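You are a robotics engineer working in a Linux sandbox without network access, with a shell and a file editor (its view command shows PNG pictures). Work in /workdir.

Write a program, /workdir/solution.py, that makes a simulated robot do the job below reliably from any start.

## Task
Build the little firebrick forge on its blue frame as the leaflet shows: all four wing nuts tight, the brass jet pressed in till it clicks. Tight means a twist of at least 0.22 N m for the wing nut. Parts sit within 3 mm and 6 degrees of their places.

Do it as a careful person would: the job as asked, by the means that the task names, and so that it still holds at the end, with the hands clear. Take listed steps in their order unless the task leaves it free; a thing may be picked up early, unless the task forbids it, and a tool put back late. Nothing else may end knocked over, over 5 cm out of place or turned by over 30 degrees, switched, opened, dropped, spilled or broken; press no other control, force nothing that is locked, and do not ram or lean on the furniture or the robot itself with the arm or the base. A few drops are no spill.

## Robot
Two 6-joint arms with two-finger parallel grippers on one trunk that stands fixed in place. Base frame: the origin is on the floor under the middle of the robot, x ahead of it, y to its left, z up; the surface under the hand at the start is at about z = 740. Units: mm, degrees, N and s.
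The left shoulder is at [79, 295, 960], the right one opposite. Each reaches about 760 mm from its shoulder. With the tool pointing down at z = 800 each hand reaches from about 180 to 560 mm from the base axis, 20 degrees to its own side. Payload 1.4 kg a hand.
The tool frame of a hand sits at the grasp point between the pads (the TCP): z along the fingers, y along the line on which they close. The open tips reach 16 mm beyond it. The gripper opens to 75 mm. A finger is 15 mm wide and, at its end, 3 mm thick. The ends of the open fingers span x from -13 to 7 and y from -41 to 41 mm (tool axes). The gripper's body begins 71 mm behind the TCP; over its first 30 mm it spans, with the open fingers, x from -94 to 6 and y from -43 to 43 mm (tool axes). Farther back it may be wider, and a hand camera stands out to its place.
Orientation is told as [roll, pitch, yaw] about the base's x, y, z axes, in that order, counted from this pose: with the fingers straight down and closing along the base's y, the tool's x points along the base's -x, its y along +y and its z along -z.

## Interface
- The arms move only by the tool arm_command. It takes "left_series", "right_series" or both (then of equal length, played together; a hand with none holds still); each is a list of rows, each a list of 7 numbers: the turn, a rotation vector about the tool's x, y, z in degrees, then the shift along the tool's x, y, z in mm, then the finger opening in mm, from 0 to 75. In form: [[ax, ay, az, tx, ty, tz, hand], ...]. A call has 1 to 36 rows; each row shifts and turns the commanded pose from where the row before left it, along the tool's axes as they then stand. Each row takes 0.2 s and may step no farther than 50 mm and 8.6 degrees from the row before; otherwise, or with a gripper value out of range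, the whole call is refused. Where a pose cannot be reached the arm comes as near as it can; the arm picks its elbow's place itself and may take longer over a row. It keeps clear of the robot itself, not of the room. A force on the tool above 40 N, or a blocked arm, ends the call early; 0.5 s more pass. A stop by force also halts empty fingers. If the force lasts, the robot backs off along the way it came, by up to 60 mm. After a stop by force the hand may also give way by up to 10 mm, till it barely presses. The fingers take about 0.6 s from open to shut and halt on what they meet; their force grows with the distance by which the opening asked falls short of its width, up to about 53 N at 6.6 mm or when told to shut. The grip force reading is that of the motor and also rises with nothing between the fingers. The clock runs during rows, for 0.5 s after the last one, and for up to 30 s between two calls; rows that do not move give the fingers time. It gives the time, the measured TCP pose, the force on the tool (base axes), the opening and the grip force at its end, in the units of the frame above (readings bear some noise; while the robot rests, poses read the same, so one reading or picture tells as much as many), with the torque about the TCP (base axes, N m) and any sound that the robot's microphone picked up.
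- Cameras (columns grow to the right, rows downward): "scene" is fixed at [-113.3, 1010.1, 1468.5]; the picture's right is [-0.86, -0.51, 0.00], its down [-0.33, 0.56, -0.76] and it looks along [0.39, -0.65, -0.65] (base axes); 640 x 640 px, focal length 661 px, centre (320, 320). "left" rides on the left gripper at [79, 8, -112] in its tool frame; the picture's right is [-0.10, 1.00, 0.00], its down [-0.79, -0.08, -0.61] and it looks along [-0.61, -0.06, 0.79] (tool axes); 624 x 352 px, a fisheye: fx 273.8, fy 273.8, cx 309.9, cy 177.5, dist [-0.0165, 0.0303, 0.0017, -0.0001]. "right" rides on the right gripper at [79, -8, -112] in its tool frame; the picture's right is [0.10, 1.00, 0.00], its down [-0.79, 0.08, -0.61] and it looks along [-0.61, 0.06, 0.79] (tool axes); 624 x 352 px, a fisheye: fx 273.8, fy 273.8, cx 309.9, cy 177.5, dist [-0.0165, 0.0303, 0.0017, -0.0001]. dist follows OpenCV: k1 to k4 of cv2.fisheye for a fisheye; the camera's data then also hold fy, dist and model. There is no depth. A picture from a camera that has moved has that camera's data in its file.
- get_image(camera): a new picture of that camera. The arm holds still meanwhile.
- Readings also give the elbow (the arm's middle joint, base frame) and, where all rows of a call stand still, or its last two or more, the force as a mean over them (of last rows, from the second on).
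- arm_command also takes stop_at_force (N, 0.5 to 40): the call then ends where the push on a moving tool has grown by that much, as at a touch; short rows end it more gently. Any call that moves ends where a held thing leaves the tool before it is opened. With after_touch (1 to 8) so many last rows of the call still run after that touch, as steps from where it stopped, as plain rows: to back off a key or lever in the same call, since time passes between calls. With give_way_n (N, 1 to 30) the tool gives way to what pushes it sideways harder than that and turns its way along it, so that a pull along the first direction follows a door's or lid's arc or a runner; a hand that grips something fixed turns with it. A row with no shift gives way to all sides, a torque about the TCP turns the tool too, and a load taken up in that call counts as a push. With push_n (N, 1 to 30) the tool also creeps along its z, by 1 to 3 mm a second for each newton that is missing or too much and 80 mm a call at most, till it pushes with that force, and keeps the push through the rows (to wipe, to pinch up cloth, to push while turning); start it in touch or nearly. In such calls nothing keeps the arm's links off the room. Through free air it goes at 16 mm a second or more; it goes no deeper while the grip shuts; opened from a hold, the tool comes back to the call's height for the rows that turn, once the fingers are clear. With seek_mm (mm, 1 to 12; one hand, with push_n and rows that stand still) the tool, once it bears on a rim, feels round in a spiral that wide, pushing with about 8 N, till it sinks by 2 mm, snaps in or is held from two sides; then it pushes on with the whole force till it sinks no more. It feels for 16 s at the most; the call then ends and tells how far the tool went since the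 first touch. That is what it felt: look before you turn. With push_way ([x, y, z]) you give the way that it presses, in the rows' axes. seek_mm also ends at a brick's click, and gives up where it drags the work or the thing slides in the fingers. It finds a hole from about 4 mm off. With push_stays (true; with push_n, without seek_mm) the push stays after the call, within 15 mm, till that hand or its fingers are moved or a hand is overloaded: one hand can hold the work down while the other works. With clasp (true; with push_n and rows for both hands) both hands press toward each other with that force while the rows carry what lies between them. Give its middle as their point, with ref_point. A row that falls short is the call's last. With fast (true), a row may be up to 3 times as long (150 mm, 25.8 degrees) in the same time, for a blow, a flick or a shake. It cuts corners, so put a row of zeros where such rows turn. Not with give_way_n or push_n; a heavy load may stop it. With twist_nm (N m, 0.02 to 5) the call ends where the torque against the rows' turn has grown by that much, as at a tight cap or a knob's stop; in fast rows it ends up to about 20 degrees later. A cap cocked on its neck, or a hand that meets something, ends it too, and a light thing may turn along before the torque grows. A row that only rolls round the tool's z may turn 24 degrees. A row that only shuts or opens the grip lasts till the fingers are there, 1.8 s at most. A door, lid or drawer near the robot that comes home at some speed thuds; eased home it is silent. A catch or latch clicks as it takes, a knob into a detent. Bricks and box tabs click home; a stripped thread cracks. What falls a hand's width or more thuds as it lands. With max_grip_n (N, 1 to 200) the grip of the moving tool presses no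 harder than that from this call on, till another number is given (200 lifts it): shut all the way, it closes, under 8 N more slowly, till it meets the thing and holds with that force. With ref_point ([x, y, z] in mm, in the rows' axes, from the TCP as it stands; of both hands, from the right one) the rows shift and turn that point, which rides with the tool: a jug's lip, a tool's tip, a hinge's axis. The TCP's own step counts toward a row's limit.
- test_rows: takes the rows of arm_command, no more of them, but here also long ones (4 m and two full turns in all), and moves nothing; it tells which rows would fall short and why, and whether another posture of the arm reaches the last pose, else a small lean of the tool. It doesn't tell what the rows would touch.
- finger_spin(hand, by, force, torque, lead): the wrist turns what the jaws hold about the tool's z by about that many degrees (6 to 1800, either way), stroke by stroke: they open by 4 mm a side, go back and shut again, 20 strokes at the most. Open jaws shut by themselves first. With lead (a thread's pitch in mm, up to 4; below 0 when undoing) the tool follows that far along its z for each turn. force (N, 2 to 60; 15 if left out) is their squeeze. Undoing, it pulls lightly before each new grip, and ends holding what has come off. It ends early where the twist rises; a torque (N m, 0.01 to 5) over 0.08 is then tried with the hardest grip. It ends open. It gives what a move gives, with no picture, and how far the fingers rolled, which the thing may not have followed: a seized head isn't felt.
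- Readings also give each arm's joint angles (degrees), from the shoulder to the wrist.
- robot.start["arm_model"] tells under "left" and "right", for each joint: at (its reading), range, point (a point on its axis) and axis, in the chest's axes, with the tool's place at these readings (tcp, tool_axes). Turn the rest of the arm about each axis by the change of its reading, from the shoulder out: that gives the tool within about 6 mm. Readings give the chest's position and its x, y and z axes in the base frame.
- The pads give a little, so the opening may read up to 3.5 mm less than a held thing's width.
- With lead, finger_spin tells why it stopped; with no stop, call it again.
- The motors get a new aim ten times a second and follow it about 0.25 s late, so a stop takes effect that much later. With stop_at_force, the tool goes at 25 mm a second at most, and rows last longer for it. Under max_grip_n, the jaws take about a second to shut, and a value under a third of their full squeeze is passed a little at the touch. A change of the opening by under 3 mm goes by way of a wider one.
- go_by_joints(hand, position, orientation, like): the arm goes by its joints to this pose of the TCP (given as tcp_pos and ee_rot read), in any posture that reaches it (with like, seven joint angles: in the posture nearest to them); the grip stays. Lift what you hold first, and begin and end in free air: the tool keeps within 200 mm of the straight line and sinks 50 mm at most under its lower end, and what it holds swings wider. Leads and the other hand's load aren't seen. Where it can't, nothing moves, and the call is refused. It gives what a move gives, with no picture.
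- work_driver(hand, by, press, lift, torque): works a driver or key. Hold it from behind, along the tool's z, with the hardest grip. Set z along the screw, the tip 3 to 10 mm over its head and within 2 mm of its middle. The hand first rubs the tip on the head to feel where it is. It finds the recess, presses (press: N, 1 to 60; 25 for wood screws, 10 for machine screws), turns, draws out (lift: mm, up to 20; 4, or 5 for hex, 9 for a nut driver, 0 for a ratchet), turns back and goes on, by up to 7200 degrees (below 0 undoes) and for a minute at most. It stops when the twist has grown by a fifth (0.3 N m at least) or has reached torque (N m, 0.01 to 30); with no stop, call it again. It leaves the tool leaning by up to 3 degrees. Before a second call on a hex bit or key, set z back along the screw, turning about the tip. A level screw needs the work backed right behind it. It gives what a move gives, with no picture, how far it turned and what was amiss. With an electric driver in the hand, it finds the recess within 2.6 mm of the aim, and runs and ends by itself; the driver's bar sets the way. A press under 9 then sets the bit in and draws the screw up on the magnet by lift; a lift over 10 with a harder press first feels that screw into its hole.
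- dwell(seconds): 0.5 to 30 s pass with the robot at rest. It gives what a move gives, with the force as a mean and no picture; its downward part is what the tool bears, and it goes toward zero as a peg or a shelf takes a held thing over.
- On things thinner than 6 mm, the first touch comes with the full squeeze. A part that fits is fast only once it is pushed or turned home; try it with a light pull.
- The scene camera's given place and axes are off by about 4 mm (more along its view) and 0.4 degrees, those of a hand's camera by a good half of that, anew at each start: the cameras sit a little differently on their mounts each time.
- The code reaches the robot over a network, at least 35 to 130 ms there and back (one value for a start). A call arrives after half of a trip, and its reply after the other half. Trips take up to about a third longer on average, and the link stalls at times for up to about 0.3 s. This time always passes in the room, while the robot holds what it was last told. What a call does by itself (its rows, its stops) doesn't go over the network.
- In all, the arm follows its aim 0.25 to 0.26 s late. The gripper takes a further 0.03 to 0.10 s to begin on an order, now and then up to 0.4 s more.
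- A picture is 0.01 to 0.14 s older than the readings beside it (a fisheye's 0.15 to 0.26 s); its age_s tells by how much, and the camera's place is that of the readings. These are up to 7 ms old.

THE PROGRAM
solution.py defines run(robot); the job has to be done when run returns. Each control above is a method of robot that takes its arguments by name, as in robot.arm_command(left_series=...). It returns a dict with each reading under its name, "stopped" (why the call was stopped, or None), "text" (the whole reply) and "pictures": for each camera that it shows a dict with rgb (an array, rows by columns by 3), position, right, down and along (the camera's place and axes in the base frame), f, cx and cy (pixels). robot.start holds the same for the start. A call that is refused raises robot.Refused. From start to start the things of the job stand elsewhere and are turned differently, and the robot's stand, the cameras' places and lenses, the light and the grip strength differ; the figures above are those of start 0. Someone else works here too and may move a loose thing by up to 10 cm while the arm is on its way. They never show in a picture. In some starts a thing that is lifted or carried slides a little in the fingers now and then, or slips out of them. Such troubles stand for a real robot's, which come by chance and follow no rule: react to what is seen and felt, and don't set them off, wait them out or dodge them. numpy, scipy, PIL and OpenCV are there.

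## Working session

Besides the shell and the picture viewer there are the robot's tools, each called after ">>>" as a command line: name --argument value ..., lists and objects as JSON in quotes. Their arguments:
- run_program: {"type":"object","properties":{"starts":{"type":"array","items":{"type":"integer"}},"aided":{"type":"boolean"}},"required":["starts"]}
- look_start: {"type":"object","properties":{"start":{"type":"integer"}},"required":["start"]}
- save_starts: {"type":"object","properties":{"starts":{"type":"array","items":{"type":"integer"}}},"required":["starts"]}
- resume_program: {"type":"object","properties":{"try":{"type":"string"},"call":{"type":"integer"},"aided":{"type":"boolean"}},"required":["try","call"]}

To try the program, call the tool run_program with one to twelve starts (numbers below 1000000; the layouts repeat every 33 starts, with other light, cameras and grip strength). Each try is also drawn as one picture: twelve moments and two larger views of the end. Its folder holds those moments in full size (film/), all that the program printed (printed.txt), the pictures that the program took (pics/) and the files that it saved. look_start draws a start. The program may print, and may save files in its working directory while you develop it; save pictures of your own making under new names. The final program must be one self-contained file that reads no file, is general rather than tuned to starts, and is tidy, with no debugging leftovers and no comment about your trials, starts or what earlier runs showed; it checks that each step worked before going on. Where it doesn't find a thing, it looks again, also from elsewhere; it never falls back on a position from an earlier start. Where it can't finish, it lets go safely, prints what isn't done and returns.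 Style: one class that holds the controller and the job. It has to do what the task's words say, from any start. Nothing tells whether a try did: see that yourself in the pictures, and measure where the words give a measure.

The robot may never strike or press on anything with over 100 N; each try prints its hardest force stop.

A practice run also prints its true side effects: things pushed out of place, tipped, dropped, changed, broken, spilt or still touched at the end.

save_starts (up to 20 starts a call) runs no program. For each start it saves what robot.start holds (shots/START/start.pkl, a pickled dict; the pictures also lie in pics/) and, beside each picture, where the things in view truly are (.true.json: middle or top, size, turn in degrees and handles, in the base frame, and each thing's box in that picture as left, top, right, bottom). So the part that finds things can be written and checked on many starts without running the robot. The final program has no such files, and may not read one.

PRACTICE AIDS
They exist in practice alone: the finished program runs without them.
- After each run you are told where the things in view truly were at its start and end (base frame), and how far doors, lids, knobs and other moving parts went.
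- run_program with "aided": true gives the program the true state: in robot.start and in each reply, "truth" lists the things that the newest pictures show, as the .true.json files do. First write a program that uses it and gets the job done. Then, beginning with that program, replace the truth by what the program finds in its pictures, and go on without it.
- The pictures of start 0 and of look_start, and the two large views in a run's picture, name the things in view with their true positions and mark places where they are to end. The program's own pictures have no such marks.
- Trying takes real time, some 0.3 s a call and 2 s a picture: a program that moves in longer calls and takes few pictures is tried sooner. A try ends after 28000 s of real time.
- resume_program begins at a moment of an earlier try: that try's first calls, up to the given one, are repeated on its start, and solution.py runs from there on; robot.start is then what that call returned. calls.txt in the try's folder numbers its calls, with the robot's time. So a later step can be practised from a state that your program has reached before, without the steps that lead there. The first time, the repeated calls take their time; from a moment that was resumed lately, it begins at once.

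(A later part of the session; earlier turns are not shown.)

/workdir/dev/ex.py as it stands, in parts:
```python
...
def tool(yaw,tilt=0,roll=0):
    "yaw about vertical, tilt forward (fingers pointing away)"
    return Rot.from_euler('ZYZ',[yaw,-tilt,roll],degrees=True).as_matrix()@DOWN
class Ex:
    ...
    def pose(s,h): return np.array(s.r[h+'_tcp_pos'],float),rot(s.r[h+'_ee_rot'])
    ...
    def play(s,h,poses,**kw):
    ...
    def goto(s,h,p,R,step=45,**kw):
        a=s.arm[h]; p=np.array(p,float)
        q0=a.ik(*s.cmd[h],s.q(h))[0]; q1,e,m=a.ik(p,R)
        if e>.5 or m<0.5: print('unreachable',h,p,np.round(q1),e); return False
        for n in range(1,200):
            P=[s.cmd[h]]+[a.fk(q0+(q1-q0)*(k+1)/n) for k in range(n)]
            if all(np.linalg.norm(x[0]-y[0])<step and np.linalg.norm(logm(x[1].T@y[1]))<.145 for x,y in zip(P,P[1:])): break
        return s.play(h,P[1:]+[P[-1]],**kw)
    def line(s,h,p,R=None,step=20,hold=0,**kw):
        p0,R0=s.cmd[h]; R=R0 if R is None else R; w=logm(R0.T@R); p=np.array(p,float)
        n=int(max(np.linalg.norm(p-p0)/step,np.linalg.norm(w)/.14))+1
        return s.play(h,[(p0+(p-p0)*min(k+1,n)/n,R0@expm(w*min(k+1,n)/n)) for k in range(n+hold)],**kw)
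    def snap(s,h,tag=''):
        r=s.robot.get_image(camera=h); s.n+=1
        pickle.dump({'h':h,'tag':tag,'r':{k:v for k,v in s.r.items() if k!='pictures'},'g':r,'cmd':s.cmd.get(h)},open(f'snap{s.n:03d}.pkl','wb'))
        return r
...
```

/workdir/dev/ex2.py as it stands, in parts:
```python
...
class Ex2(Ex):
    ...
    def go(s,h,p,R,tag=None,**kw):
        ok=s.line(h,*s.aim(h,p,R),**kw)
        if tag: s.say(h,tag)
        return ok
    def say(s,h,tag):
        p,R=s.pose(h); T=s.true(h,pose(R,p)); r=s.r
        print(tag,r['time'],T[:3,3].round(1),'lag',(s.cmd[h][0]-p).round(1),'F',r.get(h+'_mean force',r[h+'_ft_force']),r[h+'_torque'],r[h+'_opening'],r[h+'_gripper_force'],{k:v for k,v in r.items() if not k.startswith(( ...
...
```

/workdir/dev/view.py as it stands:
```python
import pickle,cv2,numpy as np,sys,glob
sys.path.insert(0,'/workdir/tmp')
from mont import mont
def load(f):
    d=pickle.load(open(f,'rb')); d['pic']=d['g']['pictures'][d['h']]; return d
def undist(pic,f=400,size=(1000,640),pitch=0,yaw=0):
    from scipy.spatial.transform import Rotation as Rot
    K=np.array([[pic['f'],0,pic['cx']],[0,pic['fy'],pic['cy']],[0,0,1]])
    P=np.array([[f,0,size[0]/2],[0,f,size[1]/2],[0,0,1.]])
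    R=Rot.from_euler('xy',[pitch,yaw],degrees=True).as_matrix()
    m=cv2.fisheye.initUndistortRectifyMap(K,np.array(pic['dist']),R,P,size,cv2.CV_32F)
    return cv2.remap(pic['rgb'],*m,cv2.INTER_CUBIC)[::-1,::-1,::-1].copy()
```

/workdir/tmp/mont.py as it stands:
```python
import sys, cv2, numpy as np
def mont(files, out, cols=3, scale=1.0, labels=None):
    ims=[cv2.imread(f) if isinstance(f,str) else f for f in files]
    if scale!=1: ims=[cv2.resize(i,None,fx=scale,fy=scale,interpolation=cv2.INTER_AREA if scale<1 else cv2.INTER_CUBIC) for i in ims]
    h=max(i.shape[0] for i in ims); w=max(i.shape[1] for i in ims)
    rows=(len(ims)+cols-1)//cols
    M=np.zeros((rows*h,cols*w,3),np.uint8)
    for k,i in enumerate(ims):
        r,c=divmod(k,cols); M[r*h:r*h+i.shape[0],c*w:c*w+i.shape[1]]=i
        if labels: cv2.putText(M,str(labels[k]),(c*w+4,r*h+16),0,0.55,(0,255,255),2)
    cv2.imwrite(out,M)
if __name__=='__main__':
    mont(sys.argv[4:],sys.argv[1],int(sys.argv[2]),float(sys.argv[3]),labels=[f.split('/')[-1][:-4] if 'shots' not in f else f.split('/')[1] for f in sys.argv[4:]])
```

>>> run_program --starts '[25]' --aided true

```text
start 25: the program ran to its end; ended at 119 s after 62 calls; force stops 2, the hardest at 43 N; side effects: none; picture: runs/008_start25/film.png
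truly, at the start (base frame, mm): forge frame middle [485.0, 70.0, 822.0], turned -90.0 degrees; flat firebrick middle [350.0, 245.0, 756.0], turned 1.0 degrees; flat firebrick middle [537.0, 213.0, 756.0], turned -4.0 degrees; flat firebrick middle [360.0, 395.0, 756.0], turned 11.0 degrees; flat firebrick middle [579.0, 342.0, 756.0], turned -15.0 degrees; flat firebrick middle [572.0, 529.0, 756.0], turned -33.0 degrees; bored firebrick middle [386.0, 549.0, 756.0], turned -18.0 degrees; long firebrick middle [708.0, 36.0, 768.0], turned 21.0 degrees; clamp bar middle [271.0, 100.0, 745.0], turned 92.0 degrees; long firebrick middle [711.0, -210.0, 768.0], turned 18.0 degrees; clamp bar middle [342.0, 39.0, 745.0], turned -105.0 degrees; short firebrick middle [361.0, -391.0, 768.0], turned -98.0 degrees; burner nozzle middle [472.0, -351.0, 763.0], turned 147.0 degrees; burner pipe middle [416.0, -198.0, 796.0], turned -69.0 degrees; air bell middle [573.0, -165.0, 765.0], turned 74.0 degrees; wing nut middle [273.0, -106.0, 749.0], turned -23.0 degrees
truly, at the end (base frame, mm): forge frame middle [514.0, 70.0, 822.0], turned -90.0 degrees; flat firebrick middle [350.0, 245.0, 756.0], turned 1.0 degrees; flat firebrick middle [537.0, 213.0, 756.0], turned -4.0 degrees; flat firebrick middle [360.0, 395.0, 756.0], turned 11.0 degrees; flat firebrick middle [579.0, 342.0, 756.0], turned -15.0 degrees; flat firebrick middle [572.0, 529.0, 756.0], turned -33.0 degrees; bored firebrick middle [386.0, 549.0, 756.0], turned -18.0 degrees; long firebrick middle [708.0, 36.0, 768.0], turned 21.0 degrees; clamp bar middle [271.0, 100.0, 745.0], turned 92.0 degrees; long firebrick middle [711.0, -210.0, 768.0], turned 18.0 degrees; clamp bar middle [342.0, 39.0, 745.0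], turned -105.0 degrees; short firebrick middle [361.0, -391.0, 768.0], turned -98.0 degrees; burner nozzle middle [472.0, -351.0, 763.0], turned 147.0 degrees; burner pipe middle [416.0, -198.0, 796.0], turned -69.0 degrees; air bell middle [573.0, -165.0, 765.0], turned 74.0 degrees; wing nut middle [273.0, -106.0, 749.0], turned -23.0 degrees
5 [0.9 0.1 1.9] [0.44 0.74 0.44] [-0.   -0.17 -0.16 -0.04  0.02 -0.06] [0.13 0.13 0.11 0.07 0.06 0.15] [ 0.1 -0.4  0.3] [0.49 0.43 0.66]
9 [ 0.8 -0.2  1.3] [0.42 0.31 0.35] [ 0.09 -0.05 -0.18  0.01  0.14  0.04] [0.04 0.09 0.11 0.11 0.09 0.11] [ 0.2  0.1 -0.4] [0.7  0.42 0.34]
12 [ 0.5 -1.   1.3] [0.18 0.76 0.38] [ 0.22 -0.13 -0.1  -0.04  0.19  0.15] [0.13 0.05 0.09 0.11 0.12 0.09] [-0.1 -0.4  0.3] [0.38 0.41 0.92]
at 99.8 [376.4 150.1 767.9] lag [-1.5 -0.1 -2.9] F [-0.04, -0.39, 2.5] [0.01, 0.05, 0.03] 0.0 37.3 {}
at 105.0 [375.6  -8.1 769.2] lag [-0.6 -1.9 -4.2] F [-0.15, 0.76, 1.96] [-0.03, 0.01, 0.0] 0.0 36.3 {}
push 106.8 [381.7 150.9 766.8] lag [ 9.2 -0.9 -1.8] F [-12.99, 2.78, 12.17] [0.01, -0.25, 0.11] 0.0 37.1 {}
push 106.8 [380.9 -10.6 761.5] lag [10.   0.6  3.6] F [-4.03, -1.83, 1.44] [0.05, -0.05, -0.02] 0.0 37.2 {}
push 108.6 [383.3 151.3 766.7] lag [23.7 -1.3 -1.8] F [-23.94, 5.31, 26.06] [-0.01, -0.4, 0.17] 0.0 36.9 {}
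push 108.6 [382.7 -11.7 760.9] lag [24.1  1.8  4.4] F [-12.44, -5.34, 9.74] [0.07, -0.21, -0.06] 0.0 37.3 {}
push 109.6 [383.2 147.6 770.2] lag [0. 0. 0.] F [-1.0, -0.6, 2.5] [-0.02, 0.08, -0.03] 0.0 0.1 {}
push 109.6 [379.  -11.3 759.9] lag [0. 0. 0.] F [0.4, 0.9, 0.2] [-0.03, 0.09, 0.02] 0.0 37.4 {}
stopped in row 3 (left hand): the force on the tool passed its limit at 43 N (the readings are from after the stop); the commanded pose is now the measured one
push 111.4 [384.6 149.  769.3] lag [14.6 -1.4  0.8] F [-14.79, 3.26, 17.15] [0.01, -0.23, 0.1] 0.0 0.0 {}
push 111.4 [381.5 -13.7 759.8] lag [13.4  2.5  0.3] F [-13.86, -6.37, 6.93] [0.51, -1.53, -0.24] 0.0 36.2 {}
push 112.9 [390.6 148.6 770. ] lag [0. 0. 0.] F [-1.3, -0.5, 1.5] [0.0, 0.06, -0.01] 0.0 0.0 {}
push 112.9 [388.3  -9.1 758.3] lag [0. 0. 0.] F [0.1, 0.6, -0.6] [-0.05, 0.03, 0.03] 0.0 37.1 {}
stopped in row 5 (left hand): the force on the tool passed its limit at 40 N (the readings are from after the stop); the commanded pose is now the measured one
push 114.7 [395.5 151.  768.5] lag [11.1 -2.4  1.5] F [-11.42, 2.83, 5.97] [-0.23, -1.07, 0.16] 0.0 0.1 {}
push 114.7 [392.2 -11.2 757.8] lag [12.   2.2  0.7] F [-10.55, -4.15, 4.08] [0.21, -0.97, -0.17] 0.0 37.6 {}
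push 116.5 [410.6 152.2 767.7] lag [11.9 -3.6  2.3] F [-10.7, 2.7, 5.74] [-0.2, -0.99, 0.19] 0.0 0.0 {}
push 116.5 [406.4 -10.6 757.6] lag [13.6  1.8  0.9] F [-10.81, -4.09, 4.43] [0.24, -1.02, -0.2] 0.0 36.3 {}
```

```bash
cd /workdir; tail -4 runs/008_start25/calls.txt; cat > solution.py <<'E'
import sys; sys.path.insert(0,'/workdir/dev')
from ex2 import *
def run(robot):
    e=Ex2(robot); LOG=[]
    e.open={'left':0,'right':0}
    e.goto('left',[300,300,980],tool(-10,20)); e.goto('right',[300,-200,980],tool(20,20))
    P={'left':[375,150,790],'right':[375,-10,790]}; Rr={'left':tool(-15,45),'right':tool(25,45)}
    for h in P: e.go(h,[P[h][0]-30,P[h][1],950],Rr[h],step=45); e.go(h,P[h],Rr[h]); e.go(h,np.array(P[h])-[0,0,5],Rr[h],'at',hold=2)
    for k in range(7):
        rows={h+'_series':[[0,0,0,*(e.cmd[h][1].T@[4,0,0]),0]]*4+[[0]*7]*3 for h in P}
        e.r=robot.arm_command(**rows)
        for h in P: e.cmd[h]=(e.cmd[h][0]+[16,0,0],e.cmd[h][1]) if not e.r['stopped'] else e.pose(h); e.say(h,'push'); LOG.append((h,e.cmd[h],e.r))
        if e.r['stopped']: print(e.r['stopped'])
    for h in P: e.line(h,e.pose(h)[0]+[-30,0,10])
    pickle.dump(LOG,open('log.pkl','wb'))
E
```

```text
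59 114.7 s arm_command
60 116.5 s arm_command
61 117.6 s arm_command
62 118.8 s arm_command
```

>>> run_program --starts '[25]' --aided true

```text
start 25: the program ran to its end; ended at 30 s after 17 calls; force stops 0; side effects: none; picture: runs/009_start25/film.png
truly, at the start (base frame, mm): forge frame middle [485.0, 70.0, 822.0], turned -90.0 degrees; flat firebrick middle [350.0, 245.0, 756.0], turned 1.0 degrees; flat firebrick middle [537.0, 213.0, 756.0], turned -4.0 degrees; flat firebrick middle [360.0, 395.0, 756.0], turned 11.0 degrees; flat firebrick middle [579.0, 342.0, 756.0], turned -15.0 degrees; flat firebrick middle [572.0, 529.0, 756.0], turned -33.0 degrees; bored firebrick middle [386.0, 549.0, 756.0], turned -18.0 degrees; long firebrick middle [708.0, 36.0, 768.0], turned 21.0 degrees; clamp bar middle [271.0, 100.0, 745.0], turned 92.0 degrees; long firebrick middle [711.0, -210.0, 768.0], turned 18.0 degrees; clamp bar middle [342.0, 39.0, 745.0], turned -105.0 degrees; short firebrick middle [361.0, -391.0, 768.0], turned -98.0 degrees; burner nozzle middle [472.0, -351.0, 763.0], turned 147.0 degrees; burner pipe middle [416.0, -198.0, 796.0], turned -69.0 degrees; air bell middle [573.0, -165.0, 765.0], turned 74.0 degrees; wing nut middle [273.0, -106.0, 749.0], turned -23.0 degrees
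truly, at the end (base frame, mm): forge frame middle [570.0, 77.0, 822.0], turned -91.0 degrees; flat firebrick middle [350.0, 245.0, 756.0], turned 1.0 degrees; flat firebrick middle [537.0, 213.0, 756.0], turned -4.0 degrees; flat firebrick middle [360.0, 395.0, 756.0], turned 11.0 degrees; flat firebrick middle [579.0, 342.0, 756.0], turned -15.0 degrees; flat firebrick middle [572.0, 529.0, 756.0], turned -33.0 degrees; bored firebrick middle [386.0, 549.0, 756.0], turned -18.0 degrees; long firebrick middle [708.0, 36.0, 768.0], turned 21.0 degrees; clamp bar middle [271.0, 100.0, 745.0], turned 92.0 degrees; long firebrick middle [711.0, -210.0, 768.0], turned 18.0 degrees; clamp bar middle [342.0, 39.0, 745.0], turned -105.0 degrees; short firebrick middle [361.0, -391.0, 768.0], turned -98.0 degrees; burner nozzle middle [472.0, -351.0, 763.0], turned 147.0 degrees; burner pipe middle [416.0, -198.0, 796.0], turned -69.0 degrees; air bell middle [573.0, -165.0, 765.0], turned 74.0 degrees; wing nut middle [273.0, -106.0, 749.0], turned -23.0 degrees
at 8.3 [375.6 148.3 786.7] lag [-0.6  1.7 -1.7] F [-0.17, -0.1, 1.64] [0.01, 0.02, 0.02] 0.0 37.0 {}
at 13.5 [375.8  -8.5 789.3] lag [-0.8 -1.4 -4.3] F [-1.2, -0.01, 1.78] [-0.01, 0.04, -0.04] 0.0 36.9 {}
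push 15.4 [390.4 149.2 786.9] lag [ 0.5  0.8 -1.9] F [-2.17, 0.17, 1.23] [-0.06, -0.04, 0.06] 0.0 37.1 {}
push 15.4 [390.1  -9.5 788.2] lag [ 0.7 -0.3 -3.2] F [-2.29, -1.64, 1.21] [0.0, -0.03, -0.06] 0.0 36.7 {}
push 17.4 [400.7 150.1 784.9] lag [ 6.1 -0.1  0.1] F [-8.7, 1.23, 3.46] [-0.13, -0.79, 0.12] 0.0 37.6 {}
push 17.4 [397.  -11.7 787.2] lag [ 9.6  2.  -2.1] F [-11.29, -5.34, 4.77] [0.37, -1.09, -0.2] 0.0 37.1 {}
push 19.4 [414.1 151.5 783.8] lag [ 8.7 -1.6  1.2] F [-9.98, 2.6, 4.57] [-0.18, -0.98, 0.15] 0.0 37.3 {}
push 19.4 [413.1 -11.8 786.1] lag [ 9.3  2.3 -1. ] F [-10.86, -5.56, 4.8] [0.38, -1.09, -0.24] 0.0 37.1 {}
push 21.4 [430.2 151.4 783.3] lag [ 8.4 -1.5  1.6] F [-9.23, 2.11, 4.07] [-0.13, -0.81, 0.16] 0.0 37.9 {}
push 21.4 [430.  -11.  785.9] lag [ 8.3  1.6 -0.8] F [-10.53, -4.81, 4.16] [0.35, -1.02, -0.14] 0.0 36.9 {}
push 23.4 [445.6 152.3 782.9] lag [ 8.9 -2.5  2. ] F [-11.13, 2.32, 4.68] [-0.2, -0.99, 0.14] 0.0 37.1 {}
push 23.4 [444.6 -10.2 785.7] lag [ 9.5  1.  -0.6] F [-8.39, -3.46, 3.14] [0.14, -0.72, -0.11] 0.0 36.8 {}
push 25.4 [461.4 152.7 783.7] lag [ 9.  -2.9  1.2] F [-11.52, 3.36, 4.77] [-0.24, -1.04, 0.17] 0.0 37.6 {}
push 25.4 [459.6  -9.9 786.9] lag [10.4  0.9 -1.8] F [-11.96, -5.69, 4.86] [0.35, -1.02, -0.16] 0.0 37.1 {}
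push 27.3 [478.8 152.7 783.6] lag [ 7.5 -3.   1.2] F [-9.41, 2.03, 3.93] [-0.11, -0.77, 0.16] 0.0 37.5 {}
push 27.3 [476.4 -10.2 785.8] lag [ 9.4  1.3 -0.8] F [-10.53, -4.86, 4.09] [0.31, -0.89, -0.1] 0.0 36.8 {}
```

```bash
cd /workdir
cat > solution.py <<'E'
import sys; sys.path.insert(0,'/workdir/dev')
from ex2 import *
def run(robot):
    e=Ex2(robot); pickle.dump(robot.start,open('start.pkl','wb'))
    e.open['left']=0
    e.goto('left',[300,300,980],tool(-10,20)); e.goto('right',[300,-200,980],tool(20,10))
    e.goto('left',[300,80,1100],tool(-70,72))
    c=np.array([330,-120,1010.])
    for o in (75,0):
        e.open['right']=o
        for y in [-100,-75,-50,-25,0,25,50,75,100][::1 if o else -1]:
            R=tool(33,5,y); e.line('right',c+R@[44,0,0],R,hold=3); e.snap('left',f'other{o}')
    for o in (0,75):
        e.open['right']=o
        for y in [0,60,-60]:
            R=tool(85,60,y); e.line('right',c+[0,40,60]+R@[44,0,0],R,hold=3); e.snap('left',f'other{o}')
    e.goto('left',[300,300,980],tool(-10,20))
    e.goto('right',[300,-650,1100],tool(-70,75))
    for o in [75,65,55,38,25,14,7,0]:
        e.open['right']=o; e.play('right',[e.cmd['right']]*4); e.snap('right',f'open{o}')
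E
```

```text
(no output)
```

>>> run_program --starts '[25]' --aided true

```text
start 25: the program ran to its end; ended at 86 s after 69 calls; force stops 0; side effects: none; picture: runs/010_start25/film.png
truly, at the start (base frame, mm): forge frame middle [485.0, 70.0, 822.0], turned -90.0 degrees; flat firebrick middle [350.0, 245.0, 756.0], turned 1.0 degrees; flat firebrick middle [537.0, 213.0, 756.0], turned -4.0 degrees; flat firebrick middle [360.0, 395.0, 756.0], turned 11.0 degrees; flat firebrick middle [579.0, 342.0, 756.0], turned -15.0 degrees; flat firebrick middle [572.0, 529.0, 756.0], turned -33.0 degrees; bored firebrick middle [386.0, 549.0, 756.0], turned -18.0 degrees; long firebrick middle [708.0, 36.0, 768.0], turned 21.0 degrees; clamp bar middle [271.0, 100.0, 745.0], turned 92.0 degrees; long firebrick middle [711.0, -210.0, 768.0], turned 18.0 degrees; clamp bar middle [342.0, 39.0, 745.0], turned -105.0 degrees; short firebrick middle [361.0, -391.0, 768.0], turned -98.0 degrees; burner nozzle middle [472.0, -351.0, 763.0], turned 147.0 degrees; burner pipe middle [416.0, -198.0, 796.0], turned -69.0 degrees; air bell middle [573.0, -165.0, 765.0], turned 74.0 degrees; wing nut middle [273.0, -106.0, 749.0], turned -23.0 degrees
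truly, at the end (base frame, mm): forge frame middle [485.0, 70.0, 822.0], turned -90.0 degrees; flat firebrick middle [350.0, 245.0, 756.0], turned 1.0 degrees; flat firebrick middle [537.0, 213.0, 756.0], turned -4.0 degrees; flat firebrick middle [360.0, 395.0, 756.0], turned 11.0 degrees; flat firebrick middle [579.0, 342.0, 756.0], turned -15.0 degrees; flat firebrick middle [572.0, 529.0, 756.0], turned -33.0 degrees; bored firebrick middle [386.0, 549.0, 756.0], turned -18.0 degrees; long firebrick middle [708.0, 36.0, 768.0], turned 21.0 degrees; clamp bar middle [271.0, 100.0, 745.0], turned 92.0 degrees; long firebrick middle [711.0, -210.0, 768.0], turned 18.0 degrees; clamp bar middle [342.0, 39.0, 745.0], turned -105.0 degrees; short firebrick middle [361.0, -391.0, 768.0], turned -98.0 degrees; burner nozzle middle [472.0, -351.0, 763.0], turned 147.0 degrees; burner pipe middle [416.0, -198.0, 796.0], turned -69.0 degrees; air bell middle [573.0, -165.0, 765.0], turned 74.0 degrees; wing nut middle [273.0, -106.0, 749.0], turned -23.0 degrees
```

```bash
cd /workdir; python3 - <<'E'
import sys; sys.path.insert(0,'/workdir/dev')
from view import *; from ex2 import *
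fs=sorted(glob.glob('/workdir/runs/010_start25/snap*.pkl'))
I=[0,2,4,6,8,9,11,13,15,18,21,24]
mont([(255*(load(fs[i])['pic']['rgb'][::-1,::-1,::-1][:,110:500]/255)**.7).astype(np.uint8) for i in I],'/workdir/tmp/m.png',4,1.2,labels=I)
st=pickle.load(open('runs/010_start25/start.pkl','rb'))
for h,cmd,r in pickle.load(open('runs/009_start25/log.pkl','rb')):
    a=Arm(st,h); q=a.ik(np.array(r[h+'_tcp_pos']),rot(r[h+'_ee_rot']))[0]; qc=a.ik(*cmd)[0]; p,R,P,A=a.fk(q,True)
    tau=-(np.cross(A,p-P)@r[h+'_mean force']/1000+A@r[h+'_torque']); print(h[0],qc-q,tau,tau/np.radians(qc-q))
E
```

```text
l [-0.17  0.44 -0.49  0.61 -0.11 -0.24] [-0.21  0.13 -0.48 -0.18  0.1  -0.09] [ 73.25  17.18  55.55 -16.55 -50.15  21.57]
r [-0.13  0.66 -0.47  0.29 -0.14 -0.1 ] [-0.08  0.07 -0.73 -0.36 -0.05 -0.01] [ 34.46   5.61  88.52 -72.44  20.87   6.01]
l [-0.51  0.77 -1.16  0.15 -0.35 -0.23] [-0.77  0.51 -1.89 -0.47  0.12 -0.06] [  87.68   37.91   93.25 -179.25  -19.62   14.07]
r [-0.87  1.52 -1.41 -0.94 -0.63 -0.26] [-1.34  1.07 -2.25 -0.69 -0.11 -0.03] [87.99 40.27 91.51 42.1  10.23  6.65]
l [-0.48  0.96 -1.35 -0.48 -0.5  -0.33] [-0.42  0.83 -2.12 -0.51 -0.07 -0.03] [50.62 49.64 89.8  60.26  7.63  5.92]
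r [-0.74  1.32 -1.31 -1.01 -0.53 -0.13] [-1.    1.16 -2.14 -0.66 -0.21 -0.05] [77.25 50.49 93.53 37.54 22.99 22.55]
l [-0.47  0.82 -1.21 -0.6  -0.59 -0.33] [-0.44  0.68 -2.   -0.58 -0.03 -0.05] [53.96 47.67 94.94 55.1   3.13  9.42]
r [-0.59  1.13 -1.12 -0.94 -0.25  0.01] [-1.19  0.99 -2.06 -0.67 -0.05 -0.  ] [115.26  49.89 105.67  40.66  11.46 -13.19]
l [-0.33  0.85 -1.27 -0.77 -0.57 -0.25] [-0.62  0.84 -2.36 -0.69  0.05 -0.06] [108.78  56.52 106.76  51.32  -5.26  14.54]
r [-0.68  1.16 -1.04 -1.33 -0.2  -0.02] [-1.04  0.62 -1.72 -0.68 -0.02  0.04] [  87.99   30.75   94.99   29.21    6.45 -123.35]
l [-0.33  1.04 -1.32 -0.92 -0.82 -0.38] [-0.19  0.88 -2.49 -0.77 -0.11 -0.06] [ 32.31  48.7  108.13  47.99   7.34   9.21]
r [-0.68  1.44 -1.18 -1.55 -0.11 -0.02] [-1.11  1.14 -2.34 -0.93 -0.06 -0.01] [ 93.19  45.34 113.62  34.33  32.08  36.26]
l [-0.23  0.84 -1.   -1.04 -0.83 -0.37] [-0.38  0.74 -1.96 -0.68 -0.03 -0.05] [ 94.64  50.43 112.61  37.57   2.25   8.45]
r [-0.57  1.18 -0.98 -1.61 -0.2  -0.  ] [-0.99  0.97 -2.03 -0.84 -0.01  0.01] [  99.48   46.85  118.88   29.87    2.59 -138.01]
```

View /workdir/tmp/m.png

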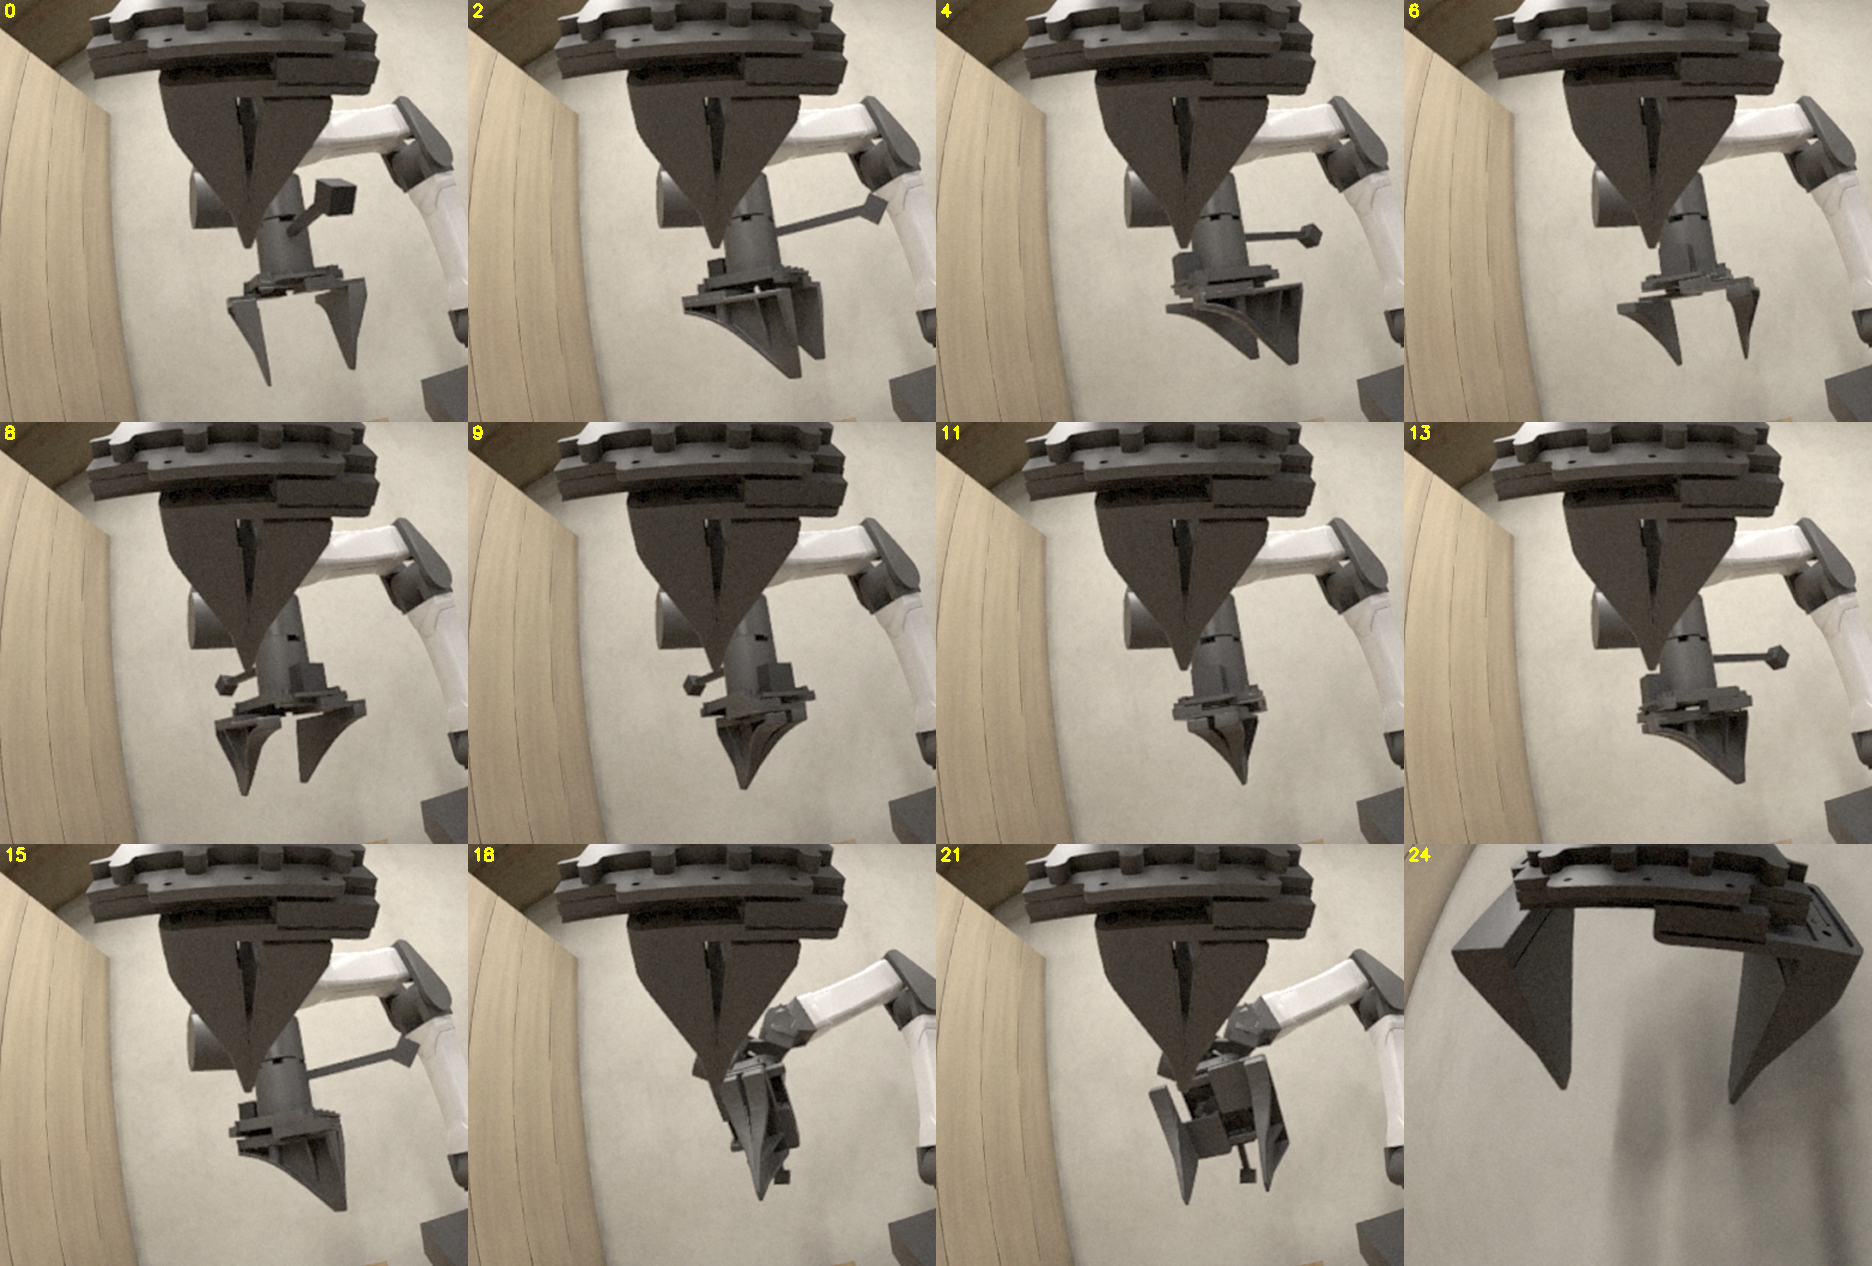

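```bash
cd /workdir; ls -la . dev tmp runs | head -150
```

```text
.:
total 40
drwxr-xr-x  8 agent agent 4096 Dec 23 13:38 .
drwxr-xr-x 22 root  root  4096 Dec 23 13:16 ..
drwxr-xr-x  3 agent agent 4096 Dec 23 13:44 dev
drwxr-xr-x  2 agent agent 4096 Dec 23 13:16 pics
drwxr-xr-x 12 agent agent 4096 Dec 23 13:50 runs
drwxr-xr-x 35 agent agent 4096 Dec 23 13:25 shots
-rw-r--r--  1 agent agent  951 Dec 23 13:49 solution.py
drwxr-xr-x  3 agent agent 4096 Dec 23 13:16 start0
drwxr-xr-x  2 agent agent 4096 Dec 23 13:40 tmp

dev:
total 40
drwxr-xr-x 3 agent agent 4096 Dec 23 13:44 .
drwxr-xr-x 8 agent agent 4096 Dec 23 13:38 ..
drwxr-xr-x 2 agent agent 4096 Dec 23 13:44 __pycache__
-rw-r--r-- 1 agent agent 2260 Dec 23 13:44 ex.py
-rw-r--r-- 1 agent agent 1272 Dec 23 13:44 ex2.py
-rw-r--r-- 1 agent agent 1760 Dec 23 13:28 kin.py
-rw-r--r-- 1 agent agent 3045 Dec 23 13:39 shapefit.py
-rw-r--r-- 1 agent agent  654 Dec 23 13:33 view.py
-rw-r--r-- 1 agent agent 5681 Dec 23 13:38 vis0.py

runs:
total 48
drwxr-xr-x 12 agent agent 4096 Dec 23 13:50 .
drwxr-xr-x  8 agent agent 4096 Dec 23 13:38 ..
drwxr-xr-x  4 agent agent 4096 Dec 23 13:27 003_start0
drwxr-xr-x  4 agent agent 4096 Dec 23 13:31 004_start0
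drwxr-xr-x  4 agent agent 4096 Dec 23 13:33 004_start11
drwxr-xr-x  4 agent agent 4096 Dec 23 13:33 004_start25
drwxr-xr-x  4 agent agent 4096 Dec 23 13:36 005_start25
drwxr-xr-x  4 agent agent 4096 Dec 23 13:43 006_start25
drwxr-xr-x  4 agent agent 4096 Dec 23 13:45 007_start25
drwxr-xr-x  4 agent agent 4096 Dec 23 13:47 008_start25
drwxr-xr-x  4 agent agent 4096 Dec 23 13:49 009_start25
drwxr-xr-x  4 agent agent 4096 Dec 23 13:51 010_start25

tmp:
total 159648
drwxr-xr-x 2 agent agent     4096 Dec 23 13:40 .
drwxr-xr-x 8 agent agent     4096 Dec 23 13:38 ..
-rw-r--r-- 1 agent agent     1128 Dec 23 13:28 a.py
-rw-r--r-- 1 agent agent     4117 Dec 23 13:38 cal.py
-rw-r--r-- 1 agent agent 29695657 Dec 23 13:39 cal2_11.pkl
-rw-r--r-- 1 agent agent 50298718 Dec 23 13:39 cal2_25.pkl
-rw-r--r-- 1 agent agent 29695623 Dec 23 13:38 cal_11.pkl
-rw-r--r-- 1 agent agent 50298684 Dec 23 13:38 cal_25.pkl
-rw-r--r-- 1 agent agent     2915 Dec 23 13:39 g1.py
-rw-r--r-- 1 agent agent     2891 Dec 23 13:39 kfit.py
-rw-r--r-- 1 agent agent      929 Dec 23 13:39 kfit2.py
-rw-r--r-- 1 agent agent  3437746 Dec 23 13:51 m.png
-rw-r--r-- 1 agent agent     5698 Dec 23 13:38 mask.png
-rw-r--r-- 1 agent agent      827 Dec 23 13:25 mont.py
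-rw-r--r-- 1 agent agent     1879 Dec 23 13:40 reach.py
```

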